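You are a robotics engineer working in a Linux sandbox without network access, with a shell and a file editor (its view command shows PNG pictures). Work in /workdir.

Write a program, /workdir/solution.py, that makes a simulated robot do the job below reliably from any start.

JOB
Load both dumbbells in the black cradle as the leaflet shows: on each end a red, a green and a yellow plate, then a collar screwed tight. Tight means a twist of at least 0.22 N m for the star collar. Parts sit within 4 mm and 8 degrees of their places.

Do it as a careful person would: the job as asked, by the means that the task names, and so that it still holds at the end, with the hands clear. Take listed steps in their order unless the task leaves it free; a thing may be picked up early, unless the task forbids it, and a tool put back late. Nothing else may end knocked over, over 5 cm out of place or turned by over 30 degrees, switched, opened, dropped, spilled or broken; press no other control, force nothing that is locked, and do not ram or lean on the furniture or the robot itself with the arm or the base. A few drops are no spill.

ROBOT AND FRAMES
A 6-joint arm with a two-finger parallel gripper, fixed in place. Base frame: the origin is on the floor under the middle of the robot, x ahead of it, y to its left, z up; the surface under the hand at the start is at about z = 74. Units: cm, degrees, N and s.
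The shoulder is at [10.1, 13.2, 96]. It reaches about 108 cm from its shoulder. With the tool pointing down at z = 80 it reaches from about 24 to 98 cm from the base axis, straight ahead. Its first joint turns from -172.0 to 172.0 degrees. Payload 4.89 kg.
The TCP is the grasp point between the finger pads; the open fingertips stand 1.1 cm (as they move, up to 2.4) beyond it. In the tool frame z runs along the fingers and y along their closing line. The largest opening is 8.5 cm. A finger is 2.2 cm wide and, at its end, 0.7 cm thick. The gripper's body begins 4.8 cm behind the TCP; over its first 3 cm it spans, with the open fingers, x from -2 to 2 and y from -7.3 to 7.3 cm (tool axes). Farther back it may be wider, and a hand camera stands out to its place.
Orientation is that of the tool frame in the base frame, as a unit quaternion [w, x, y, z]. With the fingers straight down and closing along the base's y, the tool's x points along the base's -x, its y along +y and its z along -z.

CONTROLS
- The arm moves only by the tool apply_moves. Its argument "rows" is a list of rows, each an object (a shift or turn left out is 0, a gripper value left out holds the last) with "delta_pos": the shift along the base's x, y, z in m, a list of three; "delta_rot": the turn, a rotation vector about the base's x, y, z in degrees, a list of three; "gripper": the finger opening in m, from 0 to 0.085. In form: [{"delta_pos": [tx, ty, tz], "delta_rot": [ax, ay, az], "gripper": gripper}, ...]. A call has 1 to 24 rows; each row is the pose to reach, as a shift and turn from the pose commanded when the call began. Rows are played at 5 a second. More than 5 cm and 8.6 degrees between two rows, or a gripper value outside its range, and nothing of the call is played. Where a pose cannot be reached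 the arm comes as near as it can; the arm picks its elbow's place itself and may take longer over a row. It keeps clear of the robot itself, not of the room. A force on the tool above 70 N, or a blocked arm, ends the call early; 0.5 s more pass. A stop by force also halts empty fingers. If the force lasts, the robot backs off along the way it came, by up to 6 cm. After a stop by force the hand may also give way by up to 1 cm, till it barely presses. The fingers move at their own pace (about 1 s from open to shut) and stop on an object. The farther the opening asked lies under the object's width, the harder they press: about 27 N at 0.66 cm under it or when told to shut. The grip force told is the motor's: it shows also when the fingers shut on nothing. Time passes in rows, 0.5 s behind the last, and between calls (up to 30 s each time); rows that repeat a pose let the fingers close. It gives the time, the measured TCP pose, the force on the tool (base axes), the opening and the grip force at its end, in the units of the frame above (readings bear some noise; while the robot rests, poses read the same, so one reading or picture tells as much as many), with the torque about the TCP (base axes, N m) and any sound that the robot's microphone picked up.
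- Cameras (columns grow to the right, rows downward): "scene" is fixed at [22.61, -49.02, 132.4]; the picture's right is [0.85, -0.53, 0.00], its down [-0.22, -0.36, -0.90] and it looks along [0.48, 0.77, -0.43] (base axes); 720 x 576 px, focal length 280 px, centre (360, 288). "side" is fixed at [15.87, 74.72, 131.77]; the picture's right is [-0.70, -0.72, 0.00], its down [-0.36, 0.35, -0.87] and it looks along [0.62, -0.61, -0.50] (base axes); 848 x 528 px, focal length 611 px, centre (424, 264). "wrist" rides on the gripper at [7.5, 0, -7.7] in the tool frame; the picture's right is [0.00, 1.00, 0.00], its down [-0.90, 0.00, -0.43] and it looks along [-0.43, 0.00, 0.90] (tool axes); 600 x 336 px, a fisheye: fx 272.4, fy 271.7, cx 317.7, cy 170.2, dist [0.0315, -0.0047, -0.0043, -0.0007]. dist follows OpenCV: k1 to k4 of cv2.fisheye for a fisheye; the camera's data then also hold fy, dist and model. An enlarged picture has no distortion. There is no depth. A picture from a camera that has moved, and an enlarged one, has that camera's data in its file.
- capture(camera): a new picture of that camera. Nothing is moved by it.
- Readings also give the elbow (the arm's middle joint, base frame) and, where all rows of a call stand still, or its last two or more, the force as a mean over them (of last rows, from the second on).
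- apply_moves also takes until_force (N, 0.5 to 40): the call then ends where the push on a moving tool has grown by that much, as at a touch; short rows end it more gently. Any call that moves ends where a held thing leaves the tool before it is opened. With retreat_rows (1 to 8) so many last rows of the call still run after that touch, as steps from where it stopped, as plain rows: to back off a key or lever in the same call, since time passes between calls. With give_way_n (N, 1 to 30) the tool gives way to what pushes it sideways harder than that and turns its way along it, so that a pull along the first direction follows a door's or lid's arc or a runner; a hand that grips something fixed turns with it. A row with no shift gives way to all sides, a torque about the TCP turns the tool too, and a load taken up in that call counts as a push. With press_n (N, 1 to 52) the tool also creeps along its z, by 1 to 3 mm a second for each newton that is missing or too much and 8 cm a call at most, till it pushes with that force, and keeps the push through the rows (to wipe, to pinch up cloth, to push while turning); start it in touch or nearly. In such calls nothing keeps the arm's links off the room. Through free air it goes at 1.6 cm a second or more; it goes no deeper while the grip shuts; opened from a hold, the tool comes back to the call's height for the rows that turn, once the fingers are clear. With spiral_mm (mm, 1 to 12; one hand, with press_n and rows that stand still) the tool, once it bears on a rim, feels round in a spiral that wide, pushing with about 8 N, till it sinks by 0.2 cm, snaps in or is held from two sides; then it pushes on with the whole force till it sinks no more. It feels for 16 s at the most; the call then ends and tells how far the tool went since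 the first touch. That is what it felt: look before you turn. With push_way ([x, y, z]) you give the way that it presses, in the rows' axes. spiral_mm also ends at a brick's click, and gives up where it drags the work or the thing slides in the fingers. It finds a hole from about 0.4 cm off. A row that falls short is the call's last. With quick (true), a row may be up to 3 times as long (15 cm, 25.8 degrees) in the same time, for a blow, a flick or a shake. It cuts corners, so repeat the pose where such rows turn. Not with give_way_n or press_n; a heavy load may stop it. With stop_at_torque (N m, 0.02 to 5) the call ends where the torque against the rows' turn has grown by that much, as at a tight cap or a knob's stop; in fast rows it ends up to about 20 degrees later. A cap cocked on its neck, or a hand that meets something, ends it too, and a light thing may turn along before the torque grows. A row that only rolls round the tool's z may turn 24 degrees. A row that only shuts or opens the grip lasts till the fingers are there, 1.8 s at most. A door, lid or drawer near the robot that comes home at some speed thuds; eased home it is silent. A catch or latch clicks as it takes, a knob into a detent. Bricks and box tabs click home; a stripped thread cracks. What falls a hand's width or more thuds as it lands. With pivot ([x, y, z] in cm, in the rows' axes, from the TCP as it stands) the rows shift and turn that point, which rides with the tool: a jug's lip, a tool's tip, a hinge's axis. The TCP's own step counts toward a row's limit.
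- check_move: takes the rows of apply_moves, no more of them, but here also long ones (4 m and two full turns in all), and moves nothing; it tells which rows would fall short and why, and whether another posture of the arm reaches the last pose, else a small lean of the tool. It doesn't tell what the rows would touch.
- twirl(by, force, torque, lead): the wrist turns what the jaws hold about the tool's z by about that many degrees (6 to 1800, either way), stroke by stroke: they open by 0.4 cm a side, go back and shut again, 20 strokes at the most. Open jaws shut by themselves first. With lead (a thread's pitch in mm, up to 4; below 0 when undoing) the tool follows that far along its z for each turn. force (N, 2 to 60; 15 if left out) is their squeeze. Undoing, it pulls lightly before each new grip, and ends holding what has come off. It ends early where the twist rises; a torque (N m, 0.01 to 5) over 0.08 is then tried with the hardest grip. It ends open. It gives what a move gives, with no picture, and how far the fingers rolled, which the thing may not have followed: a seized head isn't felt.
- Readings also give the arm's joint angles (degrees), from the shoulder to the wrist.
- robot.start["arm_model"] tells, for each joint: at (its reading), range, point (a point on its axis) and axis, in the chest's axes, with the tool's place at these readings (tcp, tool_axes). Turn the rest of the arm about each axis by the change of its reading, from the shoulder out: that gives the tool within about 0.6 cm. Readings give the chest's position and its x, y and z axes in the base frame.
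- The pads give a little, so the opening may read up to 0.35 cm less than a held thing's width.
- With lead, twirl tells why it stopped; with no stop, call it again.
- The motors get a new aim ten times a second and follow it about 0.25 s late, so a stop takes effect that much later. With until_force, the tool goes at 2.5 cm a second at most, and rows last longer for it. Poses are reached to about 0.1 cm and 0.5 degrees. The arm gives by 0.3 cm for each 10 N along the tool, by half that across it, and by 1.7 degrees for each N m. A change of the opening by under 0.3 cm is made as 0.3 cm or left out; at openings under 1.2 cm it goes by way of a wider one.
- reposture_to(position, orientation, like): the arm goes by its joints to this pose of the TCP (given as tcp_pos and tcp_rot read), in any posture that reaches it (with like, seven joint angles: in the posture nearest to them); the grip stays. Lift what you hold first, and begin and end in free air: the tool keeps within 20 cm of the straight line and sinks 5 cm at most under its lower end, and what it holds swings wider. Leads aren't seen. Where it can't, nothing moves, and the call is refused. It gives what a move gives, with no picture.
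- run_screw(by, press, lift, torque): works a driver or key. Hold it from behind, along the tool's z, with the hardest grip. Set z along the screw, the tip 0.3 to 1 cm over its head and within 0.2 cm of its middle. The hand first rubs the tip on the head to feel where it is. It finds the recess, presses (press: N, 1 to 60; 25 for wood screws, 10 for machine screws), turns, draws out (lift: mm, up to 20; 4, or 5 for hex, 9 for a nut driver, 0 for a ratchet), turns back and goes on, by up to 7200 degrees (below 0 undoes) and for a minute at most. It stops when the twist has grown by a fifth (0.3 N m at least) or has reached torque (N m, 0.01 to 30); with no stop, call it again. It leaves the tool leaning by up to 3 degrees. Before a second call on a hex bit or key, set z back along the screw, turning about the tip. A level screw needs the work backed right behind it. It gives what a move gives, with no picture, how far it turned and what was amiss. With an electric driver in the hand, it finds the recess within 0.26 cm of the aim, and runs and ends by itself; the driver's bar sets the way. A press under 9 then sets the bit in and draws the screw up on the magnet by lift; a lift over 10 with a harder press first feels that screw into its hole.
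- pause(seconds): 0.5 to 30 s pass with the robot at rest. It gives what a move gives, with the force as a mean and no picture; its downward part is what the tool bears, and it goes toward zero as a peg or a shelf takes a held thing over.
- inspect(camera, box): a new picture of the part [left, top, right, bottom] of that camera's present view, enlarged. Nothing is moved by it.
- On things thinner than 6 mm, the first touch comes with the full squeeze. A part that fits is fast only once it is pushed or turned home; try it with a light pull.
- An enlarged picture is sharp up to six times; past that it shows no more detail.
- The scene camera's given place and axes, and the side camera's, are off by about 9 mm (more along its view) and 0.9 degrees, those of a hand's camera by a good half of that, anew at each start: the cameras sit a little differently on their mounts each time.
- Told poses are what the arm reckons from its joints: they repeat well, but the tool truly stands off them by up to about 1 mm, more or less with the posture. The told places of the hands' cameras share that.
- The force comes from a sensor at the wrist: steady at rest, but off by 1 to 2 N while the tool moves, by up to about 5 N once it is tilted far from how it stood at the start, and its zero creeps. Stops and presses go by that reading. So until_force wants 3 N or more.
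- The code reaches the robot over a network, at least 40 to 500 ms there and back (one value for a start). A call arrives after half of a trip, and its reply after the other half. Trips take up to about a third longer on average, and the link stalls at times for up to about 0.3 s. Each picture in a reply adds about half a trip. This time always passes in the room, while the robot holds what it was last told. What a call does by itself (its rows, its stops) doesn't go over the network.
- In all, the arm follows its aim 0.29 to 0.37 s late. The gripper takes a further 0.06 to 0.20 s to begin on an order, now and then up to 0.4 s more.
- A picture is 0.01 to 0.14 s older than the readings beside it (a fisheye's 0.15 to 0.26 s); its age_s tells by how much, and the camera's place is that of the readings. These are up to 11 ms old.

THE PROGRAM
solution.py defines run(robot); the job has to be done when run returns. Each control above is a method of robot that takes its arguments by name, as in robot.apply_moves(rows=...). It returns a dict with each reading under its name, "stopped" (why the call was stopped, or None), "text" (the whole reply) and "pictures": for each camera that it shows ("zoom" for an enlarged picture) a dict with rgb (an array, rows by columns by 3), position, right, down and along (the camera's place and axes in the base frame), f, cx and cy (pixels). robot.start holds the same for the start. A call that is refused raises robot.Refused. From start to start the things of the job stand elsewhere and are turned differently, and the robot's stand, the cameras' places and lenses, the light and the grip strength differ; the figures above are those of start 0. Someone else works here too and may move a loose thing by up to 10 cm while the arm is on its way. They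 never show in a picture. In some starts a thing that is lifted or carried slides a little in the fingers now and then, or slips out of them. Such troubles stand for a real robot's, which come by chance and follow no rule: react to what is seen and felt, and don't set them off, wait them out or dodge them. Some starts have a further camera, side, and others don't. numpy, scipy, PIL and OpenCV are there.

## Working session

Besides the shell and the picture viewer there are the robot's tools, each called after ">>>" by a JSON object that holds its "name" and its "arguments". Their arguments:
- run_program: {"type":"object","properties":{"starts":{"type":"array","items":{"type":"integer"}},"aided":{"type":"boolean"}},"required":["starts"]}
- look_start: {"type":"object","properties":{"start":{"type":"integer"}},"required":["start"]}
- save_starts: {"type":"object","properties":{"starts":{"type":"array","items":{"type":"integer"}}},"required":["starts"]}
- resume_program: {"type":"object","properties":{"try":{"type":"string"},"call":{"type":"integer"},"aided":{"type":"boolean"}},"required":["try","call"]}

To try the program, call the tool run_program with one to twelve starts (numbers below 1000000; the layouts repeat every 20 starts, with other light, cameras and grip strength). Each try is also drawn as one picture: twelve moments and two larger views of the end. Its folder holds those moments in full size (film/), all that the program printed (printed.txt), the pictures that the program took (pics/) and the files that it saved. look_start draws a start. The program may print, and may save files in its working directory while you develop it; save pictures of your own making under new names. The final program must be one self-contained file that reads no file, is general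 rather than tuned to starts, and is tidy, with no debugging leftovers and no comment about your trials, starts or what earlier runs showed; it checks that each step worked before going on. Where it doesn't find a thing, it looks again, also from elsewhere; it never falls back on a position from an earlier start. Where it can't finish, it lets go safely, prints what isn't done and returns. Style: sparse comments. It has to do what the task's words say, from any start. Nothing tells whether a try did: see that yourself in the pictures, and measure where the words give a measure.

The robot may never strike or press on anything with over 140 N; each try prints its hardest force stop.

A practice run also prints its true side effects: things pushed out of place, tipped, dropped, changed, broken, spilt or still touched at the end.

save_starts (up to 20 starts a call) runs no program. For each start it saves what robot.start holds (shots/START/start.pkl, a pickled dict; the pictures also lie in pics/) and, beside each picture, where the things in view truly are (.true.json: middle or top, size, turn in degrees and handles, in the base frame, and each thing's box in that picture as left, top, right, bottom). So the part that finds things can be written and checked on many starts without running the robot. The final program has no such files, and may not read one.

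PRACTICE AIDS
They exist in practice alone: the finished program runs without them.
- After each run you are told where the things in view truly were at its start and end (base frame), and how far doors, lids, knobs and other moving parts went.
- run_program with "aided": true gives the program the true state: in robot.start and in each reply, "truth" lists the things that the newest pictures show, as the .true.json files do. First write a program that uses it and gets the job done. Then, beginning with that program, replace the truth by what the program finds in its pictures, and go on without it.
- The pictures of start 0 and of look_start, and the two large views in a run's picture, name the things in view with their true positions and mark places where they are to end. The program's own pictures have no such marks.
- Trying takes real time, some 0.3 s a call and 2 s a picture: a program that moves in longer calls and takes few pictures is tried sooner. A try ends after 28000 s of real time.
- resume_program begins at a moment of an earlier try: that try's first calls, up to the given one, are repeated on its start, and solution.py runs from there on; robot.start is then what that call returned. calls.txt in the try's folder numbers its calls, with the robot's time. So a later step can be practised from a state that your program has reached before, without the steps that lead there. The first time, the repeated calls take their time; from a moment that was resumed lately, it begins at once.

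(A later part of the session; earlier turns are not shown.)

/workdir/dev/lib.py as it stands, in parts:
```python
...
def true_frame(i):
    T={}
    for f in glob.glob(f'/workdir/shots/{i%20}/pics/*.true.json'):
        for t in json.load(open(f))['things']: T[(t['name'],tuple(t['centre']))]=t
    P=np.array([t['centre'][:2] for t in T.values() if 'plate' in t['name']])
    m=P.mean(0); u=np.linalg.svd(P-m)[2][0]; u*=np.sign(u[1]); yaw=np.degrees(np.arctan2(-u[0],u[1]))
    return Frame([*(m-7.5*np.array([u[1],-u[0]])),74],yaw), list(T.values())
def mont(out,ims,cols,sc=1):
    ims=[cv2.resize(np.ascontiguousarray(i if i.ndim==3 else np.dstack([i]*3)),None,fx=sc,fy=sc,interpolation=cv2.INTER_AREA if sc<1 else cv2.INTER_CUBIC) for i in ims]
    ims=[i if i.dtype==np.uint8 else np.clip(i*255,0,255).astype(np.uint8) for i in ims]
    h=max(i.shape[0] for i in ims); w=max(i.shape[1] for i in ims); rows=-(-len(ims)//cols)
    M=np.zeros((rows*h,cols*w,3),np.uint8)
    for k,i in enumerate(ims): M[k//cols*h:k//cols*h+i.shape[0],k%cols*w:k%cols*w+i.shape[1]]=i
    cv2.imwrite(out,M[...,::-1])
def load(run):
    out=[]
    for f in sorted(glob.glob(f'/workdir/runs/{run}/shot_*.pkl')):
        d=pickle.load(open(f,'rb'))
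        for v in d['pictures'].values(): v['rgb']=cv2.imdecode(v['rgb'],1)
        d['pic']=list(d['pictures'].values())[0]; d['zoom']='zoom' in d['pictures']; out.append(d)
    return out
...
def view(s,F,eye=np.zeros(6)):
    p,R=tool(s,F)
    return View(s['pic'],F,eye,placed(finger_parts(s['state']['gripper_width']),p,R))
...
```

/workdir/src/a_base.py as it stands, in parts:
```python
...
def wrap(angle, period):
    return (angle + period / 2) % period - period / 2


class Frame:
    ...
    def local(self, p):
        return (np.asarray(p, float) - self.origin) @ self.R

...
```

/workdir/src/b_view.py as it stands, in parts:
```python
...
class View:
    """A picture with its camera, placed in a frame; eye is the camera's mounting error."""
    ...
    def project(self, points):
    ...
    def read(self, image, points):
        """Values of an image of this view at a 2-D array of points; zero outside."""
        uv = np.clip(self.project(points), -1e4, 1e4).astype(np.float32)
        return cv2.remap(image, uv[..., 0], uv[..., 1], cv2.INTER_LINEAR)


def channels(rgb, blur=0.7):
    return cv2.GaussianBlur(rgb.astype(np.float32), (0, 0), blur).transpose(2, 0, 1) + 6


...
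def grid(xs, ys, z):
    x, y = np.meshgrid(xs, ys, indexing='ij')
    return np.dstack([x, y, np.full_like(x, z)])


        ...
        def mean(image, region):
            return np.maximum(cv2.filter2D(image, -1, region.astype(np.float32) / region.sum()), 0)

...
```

```bash
cd /workdir && cat src/c_fit.py src/e_arm.py
```

```text
# ---------------------------------------------------------------- shapes and outline fitting

def box(centre, size):
    corners = np.array([[i, j, k] for i in (-.5, .5) for j in (-.5, .5) for k in (-.5, .5)])
    return corners * size + centre


def lathe(profile, count=40):
    """Corners of a convex body round the y axis, from (y, radius) pairs."""
    angles = np.arange(count) * 2 * np.pi / count
    return np.concatenate([np.c_[r * np.cos(angles), np.full(count, y), r * np.sin(angles)] for y, r in profile])


def cradle_parts():
    parts = [box((0, 0, 0.4), (22.92, 12.92, 0.4))]
    for x in (-BAR_X, BAR_X):
        for y in (-4.9, 4.9):
            parts.append(box((x, y, 4.2), (2.68, 1.48, 7.3)))
            section = ((0, 7.85), (2.68, 7.85), (2.68, 10.8), (2.21, 10.8), (0, 8.57))
            parts += [np.array([(x + side * a, y + b, z) for a, z in section for b in (-0.78, 0.78)])
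                      for side in (-1, 1)]
    return parts


def plate_part(plate, edge=0.2):
    r, t = plate.radius, plate.thick / 2
    return lathe([(-t, r - edge), (edge - t, r), (t - edge, r), (t, r - edge)], 72)


def finger_parts(opening):
    """Both fingers in the tool frame, a little oversize."""
    w, tip = opening / 2, fingertip(opening)
    pad = box((0, w + 0.4, tip - 1.9), (2.4, 1.0, 4.0))
    link = np.r_[box((0, w + 1.7, tip - 4.4), (3.0, 3.4, 2.4)), box((0, 3.7, -7.5), (4.2, 6.4, 2))]
    return [part * (1, side, 1) for part in (pad, link) for side in (-1, 1)]


def paint(view, parts):
    mask = np.zeros((view.h, view.w), np.uint8)
    for part in parts:
        corners = np.round(np.clip(view.project(part), -1e4, 1e4) * 16).astype(np.int32)
        cv2.fillConvexPoly(mask, cv2.convexHull(corners), 1, shift=4)
    return mask


def outline(view, parts, cover=(), gap=5.0):
    """Points on the free outline of convex parts: each as two corners and a share, with its normal."""
    corners = np.concatenate(parts)
    uv = view.project(corners).astype(np.float32)
    rows, first = [], 0
    for part in parts:
        a = first + cv2.convexHull(uv[first:first + len(part)], returnPoints=False)[:, 0]
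        b = np.roll(a, -1)
        side = uv[b] - uv[a]
        length = np.linalg.norm(side, axis=1) + 1e-9
        normal = np.c_[side[:, 1], -side[:, 0]] / length[:, None]
        normal *= np.sign(((uv[a] - uv[a].mean(0)) * normal).sum(1))[:, None]
        walked = np.r_[0, np.cumsum(length)]
        at = np.arange(gap / 2, min(walked[-1], 6000), gap)
        k = np.searchsorted(walked, at, 'right') - 1
        rows.append((a[k], b[k], (at - walked[k]) / length[k], normal[k]))
        first += len(part)
    a, b, share, normal = map(np.concatenate, zip(*rows))
    points = view.project(corners[a] + (corners[b] - corners[a]) * share[:, None])
    free, taken = view.inside(points, 4), paint(view, [*parts, *cover])
    for step in (1.6, 4.5):
        u, v = np.clip(np.round(points + normal * step).astype(int), 0, [view.w - 1, view.h - 1]).T
        free &= taken[v, u] == 0
    return a[free], b[free], share[free], normal[free], points[free]


def find_edges(image, points, normals, reach):
    """Offset and height of the strongest rise along each normal."""
    steps = np.arange(-reach - 1, reach + 1.01, 0.5)
    across = normals[:, ::-1] * (-1, 1)
    profile = 0
    for shift in (-1.5, 0, 1.5):
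        uv = ((points + shift * across)[:, None] + normals[:, None] * steps[:, None]).astype(np.float32)
        profile = profile + cv2.remap(image, uv[..., 0], uv[..., 1], cv2.INTER_LINEAR, None, cv2.BORDER_REPLICATE) / 3
    rise, steps, i = profile[:, 4:] - profile[:, :-4], steps[2:-2], np.arange(len(points))
    k = np.argmax(rise * np.exp(-0.5 * (steps / reach) ** 2), 1)
    for _ in range(2):
        k = np.clip(k, 1, len(steps) - 2)
        k = k + (rise[i, k + 1] > rise[i, k]) - (rise[i, k - 1] > rise[i, k]).astype(int)
    k = np.clip(k, 1, len(steps) - 2)
    before, peak, after = rise[i, k - 1], rise[i, k], rise[i, k + 1]
    return steps[k] + np.clip(0.25 * (before - after) / np.minimum(before - 2 * peak + after, -1e-6), -.5, .5), peak


def fit_outline(shape, start, spread, views, images, reaches, floor, cover=()):
    """Fits shape(x) to edges that rise outward in the images; gives x and the share of outline found."""
    start, spread = np.array(start, float), np.array(spread, float)
    x, found = start.copy(), 0.0
    for reach in reaches:
        parts, seen = shape(x), []
        for view, image in zip(views, images):
            a, b, share, normals, points = outline(view, parts, [*view.fingers, *cover])
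            if len(a):
                offset, height = find_edges(image, points, normals, reach)
                seen.append((view, a, b, share[:, None], normals, points + normals * offset[:, None], height))
        if not seen:
            return x, 0.0

        def misses(values):
            corners = np.concatenate(shape(values))
            return np.concatenate([((view.project(corners[a] * (1 - t) + corners[b] * t) - edge) * n).sum(1)
                                   for view, a, b, t, n, edge, _ in seen])

        trust = ramp(np.concatenate([s[-1] for s in seen]), 0.5 * floor, 1.5 * floor)
        miss, step = misses(x), np.zeros(len(x))
        J = np.stack([(misses(x + nudge) - miss) / 1e-3 for nudge in np.eye(len(x)) * 1e-3], 1)
        for _ in range(8):
            weight = 0.1 * trust / (1 + ((miss + J @ step) / (0.15 * reach + 0.3)) ** 2)
            step = -np.linalg.solve(J.T @ (J * weight[:, None]) + np.diag(spread ** -2),
                                    J.T @ (weight * miss) + (x - start) / spread ** 2)
        x = x + step
        found = float((trust * (abs(miss + J @ step) < 1.5)).mean())
    return x, found


def placed(parts, p, R=np.eye(3)):
    return [part @ R.T + p for part in parts]


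def brightness(view):
    value = channels(view.rgb, 0.6).mean(0)
    return value / np.percentile(value, 80)


def rough_cradle(view):
    """Shift and turn of the cradle's dark base in a view from above."""
    span = np.arange(-24, 24.01, 0.25)
    image = np.minimum(view.read(brightness(view), grid(span, span, 0.6)), 1)
    best = -np.inf, None
    for yaw in np.arange(-12.0, 12.1):
        x, y, _ = (grid(span[32:-32], span[32:-32], 0) @ rot(Z, yaw)).transpose(2, 0, 1)
        edge = np.maximum(abs(x) - 11.5, abs(y) - 6.5)
        template = (abs(edge - 0.6) < 0.6).astype(np.float32) - (abs(edge + 0.6) < 0.6)
        score = cv2.matchTemplate(image, template, cv2.TM_CCOEFF_NORMED)
        i, j = np.unravel_index(score.argmax(), score.shape)
        best = max(best, (score[i, j], (span[i + 64], span[j + 64], 0.0, yaw)))
    return best


def calibrate(views):
    """Pose of the cradle and mounting error of the wrist camera, from views of the cradle all round."""
    parts, images = cradle_parts(), [brightness(view) for view in views]

    def shape(x):
        for view in views:
            view.mount(x[4:])
        return placed(parts, x[:3], rot(Z, x[3]))

    spread = [3, 3, 0.15, 3, 0.6, 0.6, 1.2, 0.6, 0.6, 0.6]
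    x, found = fit_outline(shape, np.zeros(10), spread, views, images, (36, 28, 20, 14, 9, 6, 4, 3, 2), 0.12)
    return x[:3], x[3], x[4:], found


# ---------------------------------------------------------------- arm

def fingertip(opening):
    """How far the fingertips stand beyond the TCP."""
    return 2.4 - 5.7 * (1 - np.sqrt(1 - ((opening / 2 - 0.62) / 5.7) ** 2))


def hand(yaw, lean=0.0, roll=0.0):
    """Tool axes: fingers down, leaning so that the camera rises (lean) or sideways (roll)."""
    return rot(Z, yaw) @ rot(Y, lean) @ rot(X, roll) @ DOWN


def split_yaw(R):
    _, _, z, w = Rotation.from_matrix(R @ DOWN).as_quat()
    yaw = wrap(np.degrees(2 * np.arctan2(z, w)), 360)
    return yaw, Rotation.from_matrix(rot(Z, -yaw) @ R @ DOWN).as_rotvec()


def blend(a, b, t):
    """Orientation between a and b that never winds the wrist through its back."""
    (yaw_a, swing_a), (yaw_b, swing_b) = split_yaw(a), split_yaw(b)
    swing = Rotation.from_rotvec(swing_a + t * (swing_b - swing_a)).as_matrix()
    return rot(Z, yaw_a + t * (yaw_b - yaw_a)) @ swing @ DOWN


class Kinematics:
    def __init__(self, start):
        model = start['arm_model']
        self.used = [i for i, axis in enumerate(model['axis']) if np.any(axis)]
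        chest = np.array(start['chest axes'], float).T
        origin = np.array(start['chest position'], float)
        self.zero = np.array(model['at'])[self.used]
        self.low, self.high = np.array(model['range'])[self.used].T + [[6], [-6]]
        self.points = np.array(model['point'])[self.used] @ chest.T + origin
        self.axes = np.array([unit(chest @ model['axis'][i]) for i in self.used])
        self.tcp, self.tool = chest @ model['tcp'] + origin, chest @ np.array(model['tool_axes']).T

    def forward(self, q):
        turns = Rotation.from_rotvec(self.axes * (q - self.zero)[:, None], degrees=True).as_matrix()
        R, t, points, axes = np.eye(3), np.zeros(3), [], []
        for turn, point, axis in zip(turns, self.points, self.axes):
            points.append(R @ point + t)
            axes.append(R @ axis)
            R, t = R @ turn, t + R @ (point - turn @ point)
        return R @ self.tcp + t, R @ self.tool, np.array(points), np.array(axes)

    def inverse(self, p, R, q):
        for _ in range(40):
            tcp, tool, points, axes = self.forward(q)
            error = np.r_[p - tcp, 30 * np.radians(turn_between(tool, R))]
            if np.linalg.norm(error) < 0.05:
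                return q
            J = np.r_[np.cross(axes, tcp - points).T, 30 * axes.T]
            step = np.degrees(np.linalg.solve(J.T @ J + 0.5 * np.eye(len(q)), J.T @ error))
            q = np.clip(q + step * min(1, 25 / abs(step).max()), self.low, self.high)
        return None


class Arm:
    """Moves the tool in the bench frame. p and R are the pose aimed at, at and axes the measured one."""

    def __init__(self, robot):
        self.robot, self.frame, self.eye = robot, Frame(), np.zeros(6)
        self.kinematics = Kinematics(robot.start)
        self.read(robot.start)
        self.sync()

    def read(self, reply):
        self.reply = reply
        w, x, y, z = reply['tcp_rot']
        self.at = self.frame.local(reply['tcp_pos'])
        self.axes = self.frame.R.T @ Rotation.from_quat([x, y, z, w]).as_matrix()
        self.force = np.array(reply.get('mean force', reply['wrist_force'])) @ self.frame.R
        self.torque = np.array(reply['ft_torque']) @ self.frame.R
        self.opening = reply['gripper_width']

    def sync(self):
        self.p, self.R = self.at.copy(), self.axes.copy()

    def use_frame(self, frame):
        self.frame = frame
        self.read(self.reply)
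        self.sync()

    def joints(self, p, R):
        """Joint angles for a pose, or None where it is out of easy reach."""
        p, R = self.frame.world(p), self.frame.R @ R
        q = self.kinematics.zero.copy()
        tcp, tool = self.kinematics.forward(q)[:2]
        q[0] += np.degrees(np.arctan2(p[1], p[0]) - np.arctan2(tcp[1], tcp[0]))
        q[-1] += q[0] - self.kinematics.zero[0] - split_yaw(R)[0] + split_yaw(tool)[0]
        q = self.kinematics.inverse(p, R, q)
        return q if q is not None and q[2] < 148 else None

    def play(self, poses, **options):
        """Plays (p, R, opening) poses; tells whether all of them ran."""
        for first in range(0, len(poses), 24):
            chunk, rows = poses[first:first + 24], []
            for p, R, opening in chunk:
                rows.append({'delta_pos': (self.frame.R @ (p - self.p) / 100).tolist(),
                             'delta_rot': (self.frame.R @ turn_between(self.R, R)).tolist()})
                if opening is not None:
                    rows[-1]['gripper'] = opening / 100
            self.read(self.robot.apply_moves(rows=rows, **options))
            if self.reply['stopped']:
                self.sync()
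                return False
            self.p, self.R = chunk[-1][:2]
        return True

    def line(self, start, end, opening=None, step=4.0):
        """Rows from one (p, R) to another, easing in and out."""
        (p0, R0), (p1, R1) = start, end
        turn = sum(np.linalg.norm(turn_between(blend(R0, R1, t), blend(R0, R1, t + 0.25)))
                   for t in (0, 0.25, 0.5, 0.75))
        length = max(np.linalg.norm(p1 - p0) / step, turn / 7.5)
        count = int(np.ceil(length + (1.5 if length > 1.5 else 1e-6)))
        speed = np.minimum(np.minimum(np.arange(count) + 1, count - np.arange(count)) / 2, 1)
        return [(p0 + t * (p1 - p0), blend(R0, R1, t), opening) for t in np.cumsum(speed) / speed.sum()]

    def move(self, p=None, R=None, opening=None, step=4.0, rest=0, **options):
        end = self.p if p is None else np.array(p, float), self.R if R is None else R
        poses = self.line((self.p, self.R), end, opening, step)
        return self.play(poses + poses[-1:] * rest, **options)

    def picture(self, box=None):
        """A new wrist picture, whole or enlarged."""
        if box is None:
            reply = self.robot.capture(camera='wrist')
        else:
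            reply = self.robot.inspect(camera='wrist', box=box)
        return reply['pictures']['wrist' if box is None else 'zoom']
```

```bash
cd /workdir && cat dev/lib.py dev/dbg.py dev/survey.py
```

```text
import glob,json,pickle,sys,time,os
for _f in sorted(glob.glob('/workdir/src/[a-y]_*.py')): exec(compile(open(_f).read(),_f,'exec'))
np.set_printoptions(precision=2,suppress=True,linewidth=170)
def true_frame(i):
    T={}
    for f in glob.glob(f'/workdir/shots/{i%20}/pics/*.true.json'):
        for t in json.load(open(f))['things']: T[(t['name'],tuple(t['centre']))]=t
    P=np.array([t['centre'][:2] for t in T.values() if 'plate' in t['name']])
    m=P.mean(0); u=np.linalg.svd(P-m)[2][0]; u*=np.sign(u[1]); yaw=np.degrees(np.arctan2(-u[0],u[1]))
    return Frame([*(m-7.5*np.array([u[1],-u[0]])),74],yaw), list(T.values())
def mont(out,ims,cols,sc=1):
    ims=[cv2.resize(np.ascontiguousarray(i if i.ndim==3 else np.dstack([i]*3)),None,fx=sc,fy=sc,interpolation=cv2.INTER_AREA if sc<1 else cv2.INTER_CUBIC) for i in ims]
    ims=[i if i.dtype==np.uint8 else np.clip(i*255,0,255).astype(np.uint8) for i in ims]
    h=max(i.shape[0] for i in ims); w=max(i.shape[1] for i in ims); rows=-(-len(ims)//cols)
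    M=np.zeros((rows*h,cols*w,3),np.uint8)
    for k,i in enumerate(ims): M[k//cols*h:k//cols*h+i.shape[0],k%cols*w:k%cols*w+i.shape[1]]=i
    cv2.imwrite(out,M[...,::-1])
def load(run):
    out=[]
    for f in sorted(glob.glob(f'/workdir/runs/{run}/shot_*.pkl')):
        d=pickle.load(open(f,'rb'))
        for v in d['pictures'].values(): v['rgb']=cv2.imdecode(v['rgb'],1)
        d['pic']=list(d['pictures'].values())[0]; d['zoom']='zoom' in d['pictures']; out.append(d)
    return out
SURVEY=[1,2,3,5,6,8,9,10,11,12,14,15]
def tool(s,F):
    w,x,y,z=s['state']['tcp_rot']
    return F.local(s['state']['tcp_pos']),F.R.T@Rotation.from_quat([x,y,z,w]).as_matrix()
def view(s,F,eye=np.zeros(6)):
    p,R=tool(s,F)
    return View(s['pic'],F,eye,placed(finger_parts(s['state']['gripper_width']),p,R))
def draw(v,parts,cover=(),col=(255,0,255),img=None,sc=1):
    img=cv2.resize(v.rgb,None,fx=sc,fy=sc,interpolation=cv2.INTER_CUBIC) if img is None else img
    for p in outline(v,parts,cover,gap=3/sc)[4]:
        q=np.round((p+.5)*sc-.5).astype(int); img[q[1],q[0]]=col
    return img
import pickle as _pk, time as _time
class Spy:
    def __init__(s, robot):
        s.r=robot; s.start=robot.start; s.Refused=robot.Refused; s.n=0; s.last=robot.start; s.tag=''; s.calls=0
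        _pk.dump(robot.start,open('start.pkl','wb'))
    def __getattr__(s,name):
        f=getattr(s.r,name)
        def g(**kw):
            r=f(**kw); s.calls+=1
            if r.get('pictures'):
                d={k:v for k,v in r.items() if k!='text'}; d['state']={k:v for k,v in s.last.items() if k not in('pictures','text','arm_model')}; d['tag']=s.tag; d['kw']=kw; d['call']=s.calls
                d['pictures']={k:dict(v,rgb=cv2.imencode('.png',v['rgb'])[1]) for k,v in r['pictures'].items()}
                _pk.dump(d,open('shot_%03d.pkl'%s.n,'wb')); s.n+=1
            if 'tcp_pos' in r: s.last=r
            if r.get('stopped') or r.get('sound'): print('  [call %d t=%s] stopped: %s sound: %s'%(s.calls,r.get('clock'),r.get('stopped'),r.get('sound')),flush=True)
            return r
        return g
def look_pose(target, distance, yaw, tilt):
    R = hand(yaw, CAMERA_TILT - 11 - tilt)
    way = rot(Z, yaw) @ rot(Y, -tilt) @ -Z
    return target - distance * way - R @ CAMERA_AT, R
ZOOM=[190,0,446,230]
def run(robot):
    robot=Spy(robot); arm=Arm(robot); t0=_time.time()
    s,f=find_bench(list(robot.start['pictures'].values())); arm.use_frame(f); print(s,f.origin,f.yaw)
    arm.move(arm.p*[1,1,0]+[0,0,32],opening=8.5)
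    for tag,t,d,yaw,tilt in [('top',(0,0,0),45,0,15),('side',(-8,-29,0),40,0,15),('cal',(0,0,5),32,90,40),('cal',(0,0,5),32,70,10),('cal',(0,0,5),34,0,45),('cal',(0,0,5),32,-70,10),('cal',(0,0,5),32,-90,40),('side',(-8,29,0),40,0,15),('back',(10,0,0),38,0,15),('front',(-14,0,0),38,0,10),('rack',(7.5,30,5),30,0,25),('rack',(7.5,-30,5),30,0,25)]:
        p,R=look_pose(vec(*t),d,yaw,tilt); q=arm.joints(p,R); print(tag,p.round(1),q if q is None else q.round(0))
        if q is None: continue
        arm.move(p,R,rest=2); robot.tag=tag; print('   ',np.round(arm.reply['joint angles']),(arm.at-arm.p).round(2),arm.force.round(1))
        arm.picture(ZOOM)
        if tag!='cal': arm.picture()
    print('wall',_time.time()-t0)
```

```bash
cd /workdir && cat dev/t3.py dev/t4.py dev/fitp.py dev/ex5h.py; ls runs | tail -15; ls runs/011_start1 | head -40
```

```text
from lib import *
C={}
for i in SURVEY:
    S=load(f'011_start{i}'); T,_=true_frame(i); t=time.time()
    F=find_bench(list(pickle.load(open(f'../runs/011_start{i}/start.pkl','rb'))['pictures'].values()))[1]
    sc,(x,y,z,yaw)=rough_cradle(view(S[0],F)); F=F.moved((x,y,0),yaw); r=T.local(F.origin)[:2],F.yaw-T.yaw
    V=[view(s,F) for s in S if s['zoom'] and s['tag'] in('top','cal')]
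    p,yaw,eye,found=calibrate(V); F=F.moved(p,yaw); C[i]=(F.origin,F.yaw,eye)
    print(i,'%.2f'%sc,*r,'|',T.local(F.origin),'%.2f'%(F.yaw-T.yaw),eye,'%.2f %.1fs'%(found,time.time()-t))
pickle.dump(C,open('cal.pkl','wb'))
from lib import *
C=pickle.load(open('cal.pkl','rb')); D=[]
for i in SURVEY:
    S=load(f'011_start{i}'); T,_=true_frame(i); F=Frame(*C[i][:2]); eye0=C[i][2]
    V=[view(s,F) for s in S if (s['zoom'] and s['tag'] in('top','cal','back','front')) or (not s['zoom'] and s['tag'] in ('side','rack'))]
    ims=[brightness(v) for v in V]
    def parts(q):
        P=[box((0,0,.4+q[0]/2),(22.92+q[1],12.92+q[2],.4+q[0]))]
        for x in (-BAR_X-q[3], BAR_X+q[3]):
            for y in (-4.9-q[4], 4.9+q[4]):
                P.append(box((x, y, 4.2), (2.68+q[5], 1.48+q[6], 7.3)))
                section = ((0, 7.85+q[7]), (2.68+q[8], 7.85+q[7]), (2.68+q[8], 10.8+q[9]), (2.21+q[10], 10.8+q[9]), (0, 8.57+q[11]))
                P += [np.array([(x + side * a, y + b, z) for a, z in section for b in (-0.78-q[12], 0.78+q[12])]) for side in (-1, 1)]
        return P
    out=[]
    for free in (0,1):
        def shape(x):
            for v in V: v.mount(x[4:10])
            return placed(parts(x[10:]),x[:3],rot(Z,x[3]))
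        x,f=fit_outline(shape,np.r_[0,0,0,0,eye0,np.zeros(13)],[3,3,.15,3,.6,.6,1.2,.6,.6,.6]+[.2 if free else 1e-5]*13,V,ims,(5,4,3,2,2),.12)
        F2=F.moved(x[:3],x[3])
        if not free: print(i,T.local(F2.origin),'%.2f'%(F2.yaw-T.yaw),x[4:10],'%.2f'%f); C[i]=(F2.origin,F2.yaw,x[4:10])
        else: D.append(x[10:])
print(np.mean(D,0).round(3).tolist(),np.std(D,0))
pickle.dump(C,open('cal.pkl','wb'))
exec(open('fitcr.py').read().split("x0=[")[0])
cr=np.load('cr2.npy'); eye=cr[17:]
def lathe(prof,n=32):
    a=np.arange(n)*2*np.pi/n
    return np.array([[r*np.cos(t),h,r*np.sin(t)] for h,r in prof for t in a])
def barm(q):
    x,y,z,yaw,L,rt,rh,f0,f1,rf,ch,roll=q
    parts=[lathe([(-L,rt-ch),(-L+ch,rt),(L-ch,rt),(L,rt-ch)]),lathe([(-f0,rh),(f0,rh)])]
    for s in(-1,1): parts.append(lathe([(s*f0,rf),(s*f1,rf)],6))
    R=Rot.from_euler('z',yaw,degrees=True).as_matrix()
    return [p@R.T+[x,y,z] for p in parts],eye
B=[View(s['pictures']['zoom']) for s in S if s['name']=='bar']
def feat(v):
    f=cv2.GaussianBlur(v.rgb.astype(np.float32),(0,0),.8)+8
    l=np.log(f); return np.dstack([l.mean(2)*.5,(l[...,0]-l[...,2])*1.5])
out=[]
for vs,x0 in((B[:2],[70.7,-17.1,76.1,-9]),(B[2:],[60.5,36.4,76.1,7])):
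    x=x0+[13.1,1.25,1.5,6,6.7,2.42,.2,0]
    x,sc=fit(barm,x,[1,1,0,3,1,.2,.2,.5,.5,0,0.1,0],vs,[feat(v) for v in vs],[6,4,3,3,2],.1)
    print(x,sc)
    out+=[draw(v,*barm(x),sc=1.5) for v in vs]
mont('../pics/m.png',out,2,1)
def colm(q):
    x,y,z,yaw,rh,H,rk,dk,h0,h1=q
    sw=lambda p:p[:,[0,2,1]]
    parts=[sw(lathe([(0,rh),(H,rh)]))]+[sw(lathe([(h0,rk),(h1,rk)],16))+[dk*np.cos(t),dk*np.sin(t),0] for t in np.arange(6)*np.pi/3]
    R=Rot.from_euler('z',yaw,degrees=True).as_matrix()
    return [p@R.T+[x,y,z] for p in parts],eye
S3=pickle.load(open('../runs/003_start0/shots.pkl','rb'))
vs=[View(s['pictures']['zoom']) for s in S3 if s['name'] in('collar','topz')]+[Vs[i] for i in (1,7,8,11)]
x,sc=fit(colm,[67.2,16,74,65,2,1.8,.6,2.3,0.1,1.7],[1,1,0,5,.2,0,.2,.2,.2,.2],vs,[feat(v) for v in vs],[6,4,3,3,2],.1)
print(x,sc)
out=[]
for v in vs:
    c=np.clip(v.project([67.2,16,75],eye),150,450).astype(int)*2
    out.append(draw(v,*colm(x),sc=2)[c[1]-300:c[1]+300,c[0]-300:c[0]+300])
mont('../pics/m2.png',out,3,1)
def ext(w): return 2.4-5.7*(1-np.sqrt(1-((w/2-.62)/5.7)**2))
def col_in_tool(al, r0, low=0.15):
    s,c=np.sin(np.radians(al)),np.cos(np.radians(al))
    up=np.array([s,0,-c]); lean=np.array([-c,0,-s])
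    return np.array([-1.1,0,ext(5.1)])-r0*lean+(0.9-low)*up
def Rbar(sgn,al,phi): return rot(Y,-phi)@rot(X,-sgn*(90-al))@rot(Z,-90*sgn)@DOWN
def pose(sgn,al,phi,d,c,o=(86,6.7,84.5)):
    R=Rbar(sgn,al,phi); return np.array(o)+[0,sgn*d,0]-R@c,R
def tc(a):
    print('   T',[(t['name'][:4],t['centre'],t['yaw'],t['tilt']) for t in a.last['truth'] if ('collar' in t['name'] and t['centre'][0]<91) or ('bar' in t['name'] and t['centre'][0]>80)])
008_start0
009_start0
010_start0
011_start1
011_start10
011_start11
011_start12
011_start14
011_start15
011_start2
011_start3
011_start5
011_start6
011_start8
011_start9
calls.txt
film
film.png
pics
printed.txt
shot_000.pkl
shot_001.pkl
shot_002.pkl
shot_003.pkl
shot_004.pkl
shot_005.pkl
shot_006.pkl
shot_007.pkl
shot_008.pkl
shot_009.pkl
shot_010.pkl
shot_011.pkl
shot_012.pkl
shot_013.pkl
shot_014.pkl
shot_015.pkl
shot_016.pkl
shot_017.pkl
shot_018.pkl
solution.py
start.pkl
```

```bash
cd /workdir/dev && cat > t5.py <<'E'
from lib import *
i=int(sys.argv[1])
S=load(f'011_start{i}')
print([(k,s['tag'],s['zoom'],s['pic']['rgb'].shape) for k,s in enumerate(S)])
st=pickle.load(open(f'../runs/011_start{i}/start.pkl','rb'))
mont('../pics/m.png',[s['pic']['rgb'] for s in S if not s['zoom']]+[st['pictures']['wrist']['rgb']],3,1)
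E
python3 t5.py 5
```

```text
[(0, 'top', True, (600, 600, 3)), (1, 'top', False, (336, 600, 3)), (2, 'side', True, (600, 600, 3)), (3, 'side', False, (336, 600, 3)), (4, 'cal', True, (600, 600, 3)), (5, 'cal', True, (600, 600, 3)), (6, 'cal', True, (600, 600, 3)), (7, 'cal', True, (600, 600, 3)), (8, 'cal', True, (600, 600, 3)), (9, 'side', True, (600, 600, 3)), (10, 'side', False, (336, 600, 3)), (11, 'back', True, (600, 600, 3)), (12, 'back', False, (336, 600, 3)), (13, 'front', True, (600, 600, 3)), (14, 'front', False, (336, 600, 3)), (15, 'rack', True, (600, 600, 3)), (16, 'rack', False, (336, 600, 3)), (17, 'rack', True, (600, 600, 3)), (18, 'rack', False, (336, 600, 3))]
```

View /workdir/pics/m.png

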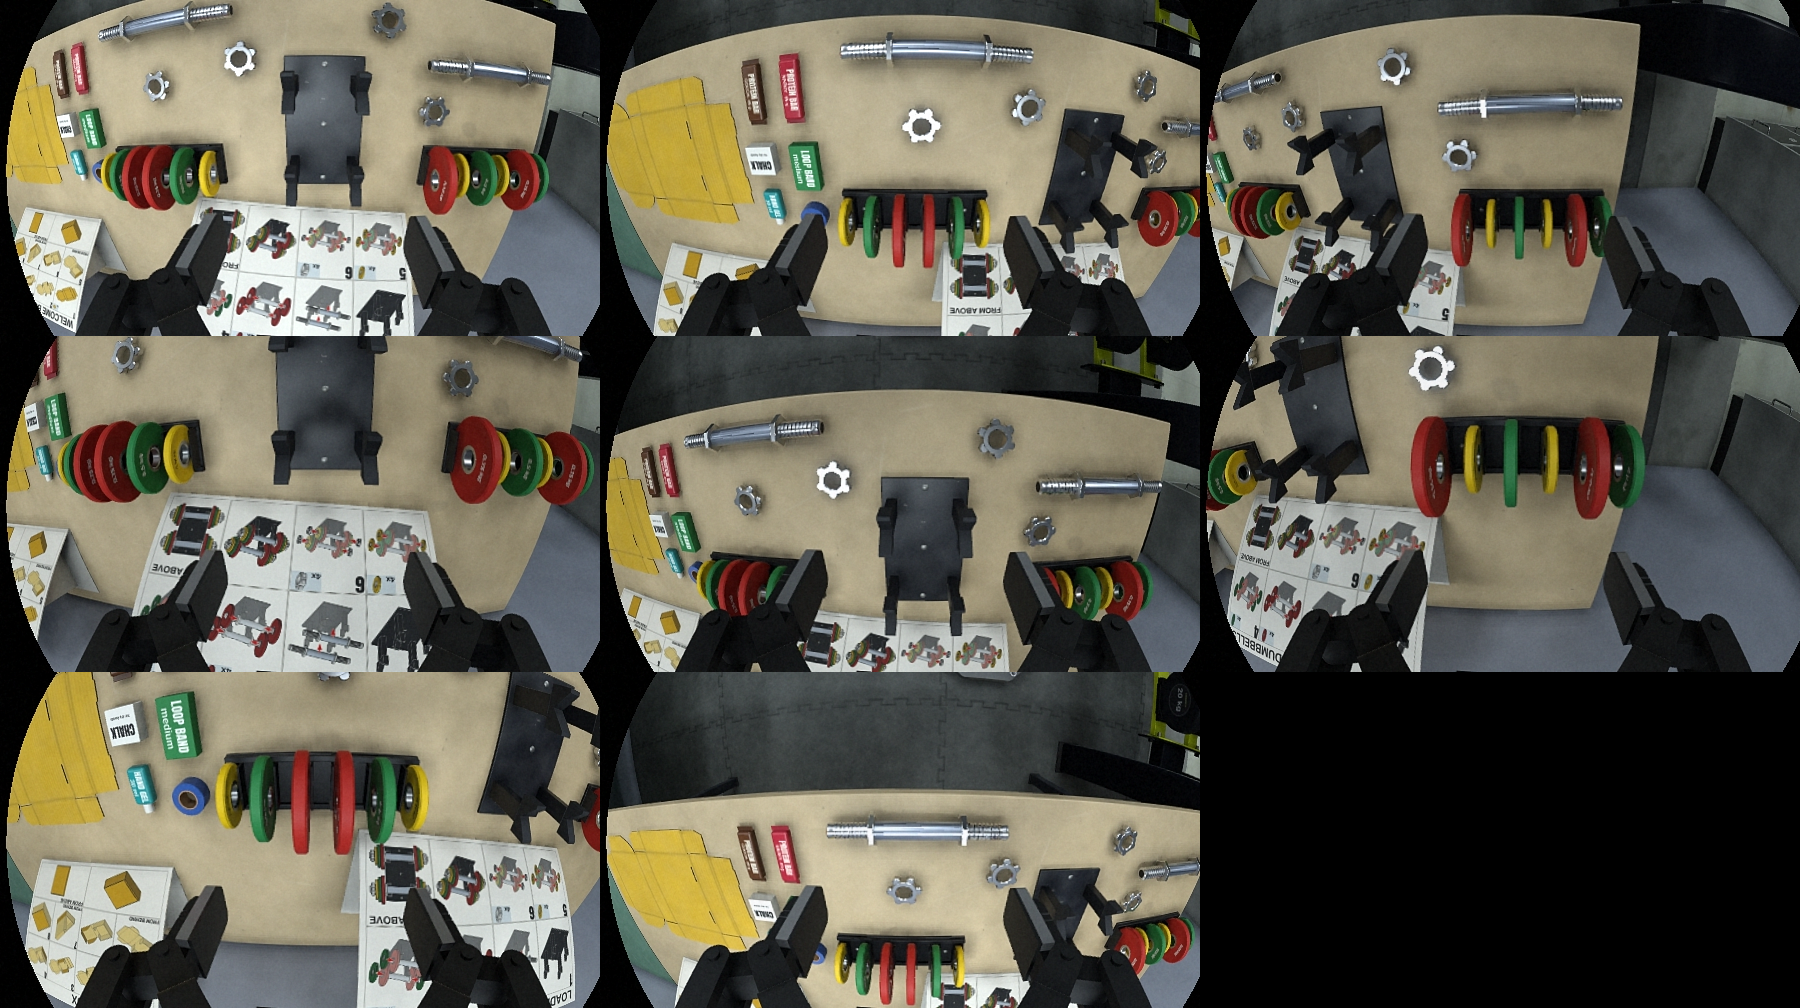

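```bash
cd /workdir/dev && cat > t6.py <<'E'
from lib import *
names=set()
for i in range(20):
    F,T=true_frame(i)
    names|={t['name'] for t in T}
    print(i,F.origin[:2],'%.0f'%F.yaw,[(t['name'][:12],F.local(t['centre']).round(0).tolist(),t['size'],round(wrap(t['yaw']-F.yaw,360))) for t in T if 'leaf' in t['name'] or 'stand' in t['name'] or 'card' in t['name']])
print(names)
E
python3 t6.py
```

```text
0 [79.  7.] -0 []
1 [74. -8.] -0 []
2 [69. -8.] -0 []
3 [69. -3.] -0 []
4 [79.  7.] -0 []
5 [74.  2.] -0 []
6 [84.  2.] -0 []
7 [79. -8.] -0 []
8 [79. -8.] -0 []
9 [84.  7.] -0 []
10 [ 50.21 -54.42] -45 []
11 [79. -3.] -0 []
12 [74.  7.] -0 []
13 [74. -8.] -0 []
14 [69. -3.] -0 []
15 [79.  2.] -0 []
16 [ 74. -13.] -0 []
17 [69.  2.] -0 []
18 [79.  2.] -0 []
19 [79.  7.] -0 []
{'medium green plate', 'small yellow plate', 'large red plate', 'star collar', 'dumbbell bar'}
```

```bash
cd /workdir/dev && cat > t7.py <<'E'
from lib import *
ims=[]
for i in (5,15,0,12):
    st=pickle.load(open(f'../shots/{i}/start.pkl','rb')); F,_=true_frame(i)
    for k in ('scene','side'):
        if k in st['pictures']:
            v=View(st['pictures'][k],F); c=v.project([15,0,10]).astype(int); r=130 if k=='scene' else 260
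            im=cv2.getRectSubPix(v.rgb,(int(r*2.4),2*r),(float(c[0]),float(c[1]))); ims.append(cv2.resize(im,(600,500),interpolation=cv2.INTER_CUBIC))
mont('../pics/m.png',ims,3,1)
E
python3 t7.py
```

```text
(no output)
```

View /workdir/pics/m.png

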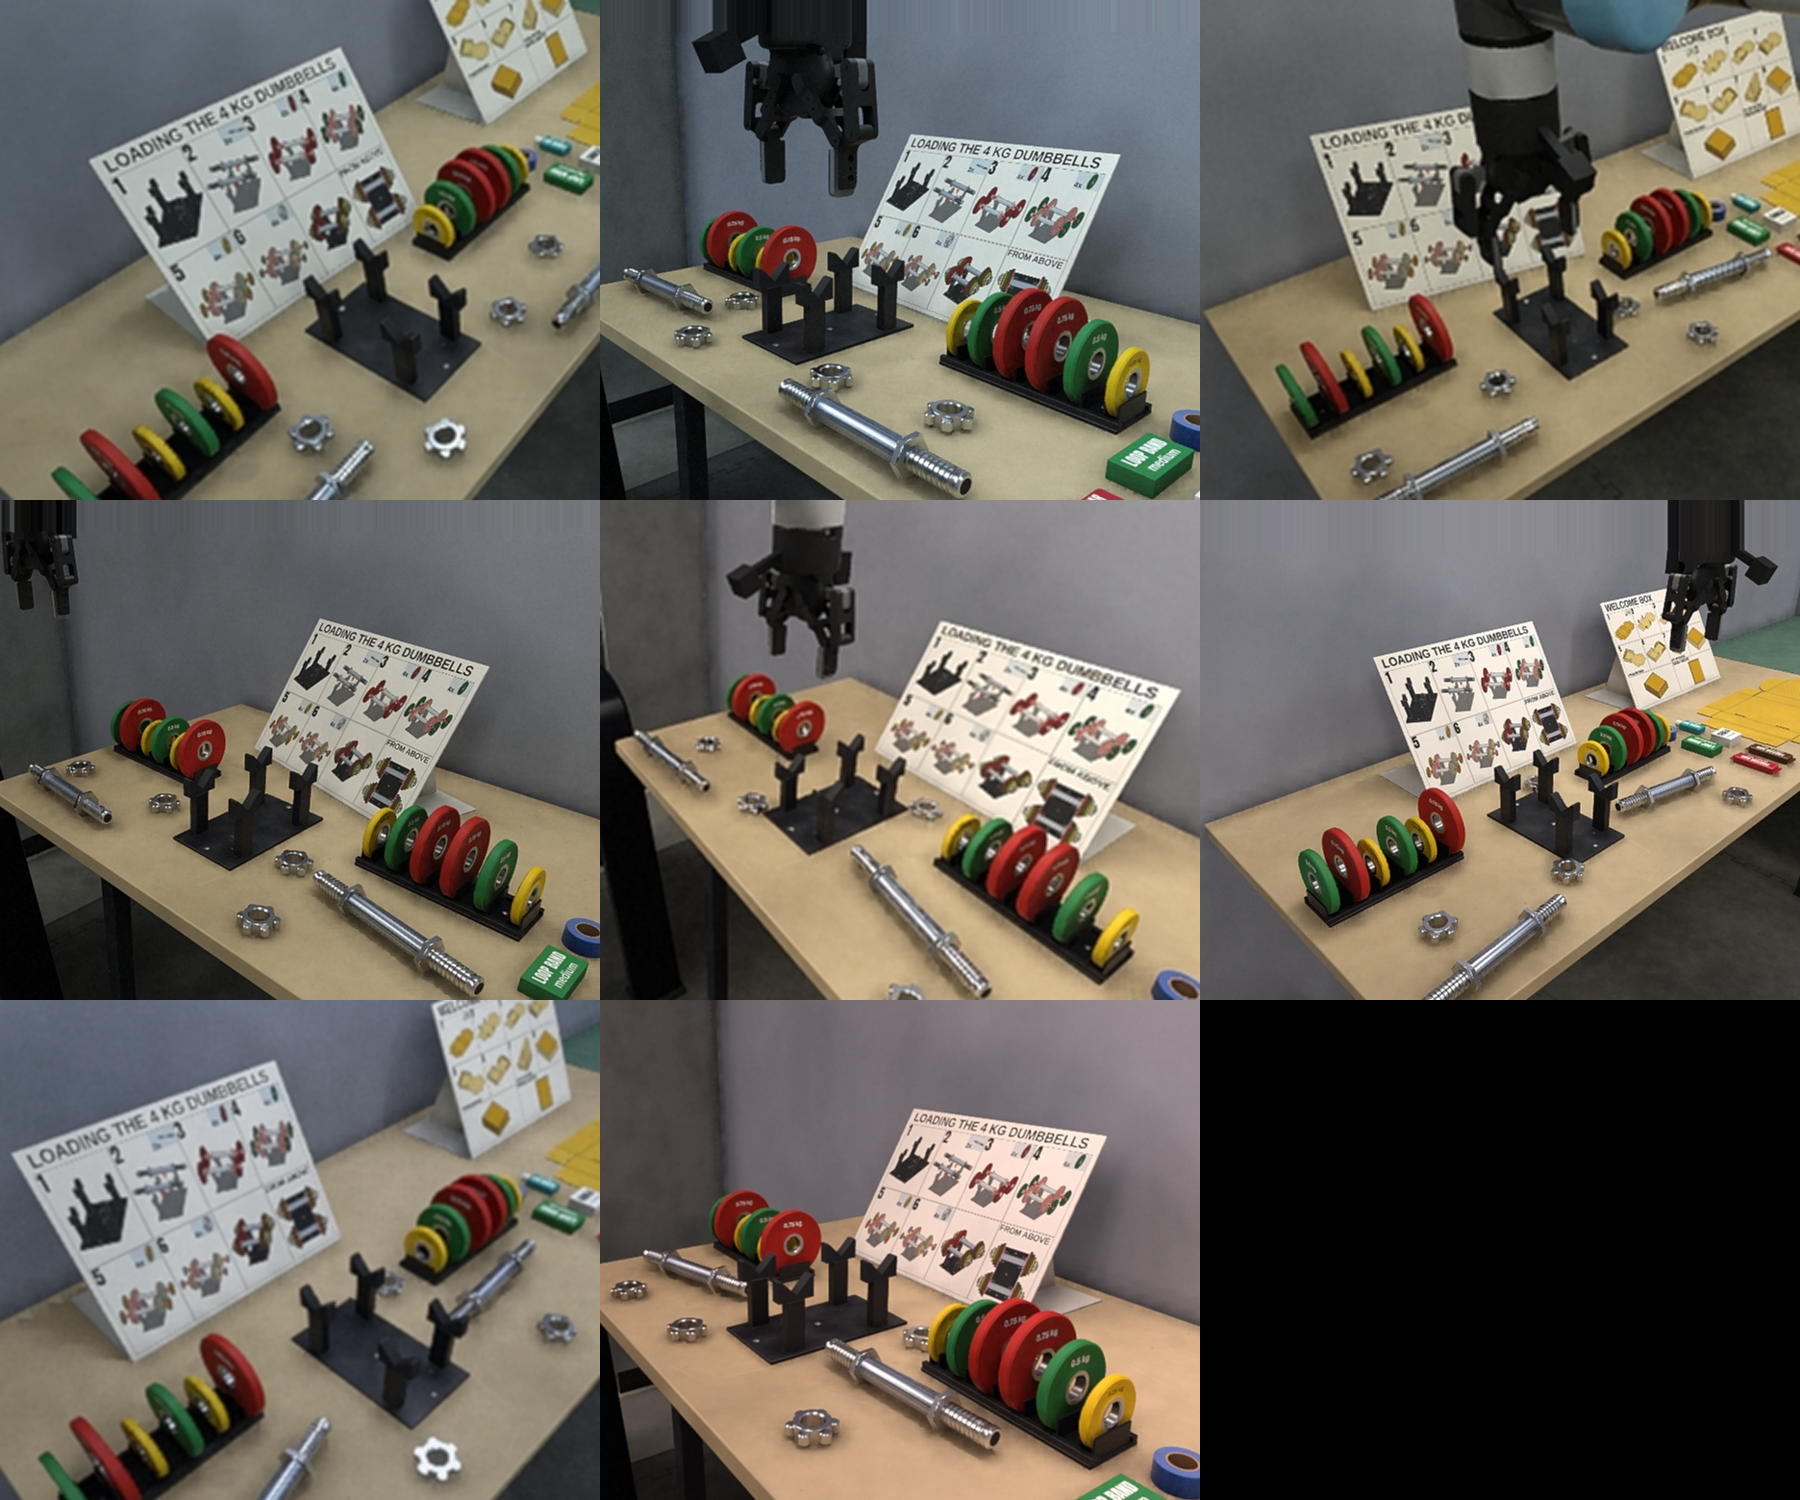

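```bash
cd /workdir/dev && cat > t8.py <<'E'
from lib import *
C=pickle.load(open('cal.pkl','rb'))
ims=[]
for i in (1,5,12,9,10,14):
    S=load(f'011_start{i}'); F=Frame(*C[i][:2]); eye=C[i][2]
    v=view(S[1],F,eye); r,g,b=channels(v.rgb)
    ch=np.log(r/b); val=(r+g+b)/3
    G=grid(np.arange(25,-35,-.2),np.arange(50,-50,-.2),1.8)
    o=v.read(ch,G); ov=v.read(val,G); m=np.median(o[150:290,100:400]); 
    cr=v.read(ch,grid(np.arange(-3,3,.2),np.arange(-3,3,.2),.5)).mean()
    print(i,m,cr,np.median(ov[150:290,100:400]))
    ims+=[v.read(v.rgb,G),np.clip((m-o)/.6+.2,0,1),np.clip(v.read(np.log(g*g/r/b),G)*2+.4,0,1)]
mont('../pics/m.png',ims,3,1)
E
python3 t8.py
```

```text
1 0.25697142 -0.053127322 128.48172
5 0.0 -0.12502946 106.8844
12 0.09899864 -0.074665 86.40479
9 0.296768 -0.016426057 121.98709
10 0.18936723 0.002246314 102.32599
14 0.08691508 0.102521665 73.86032
```

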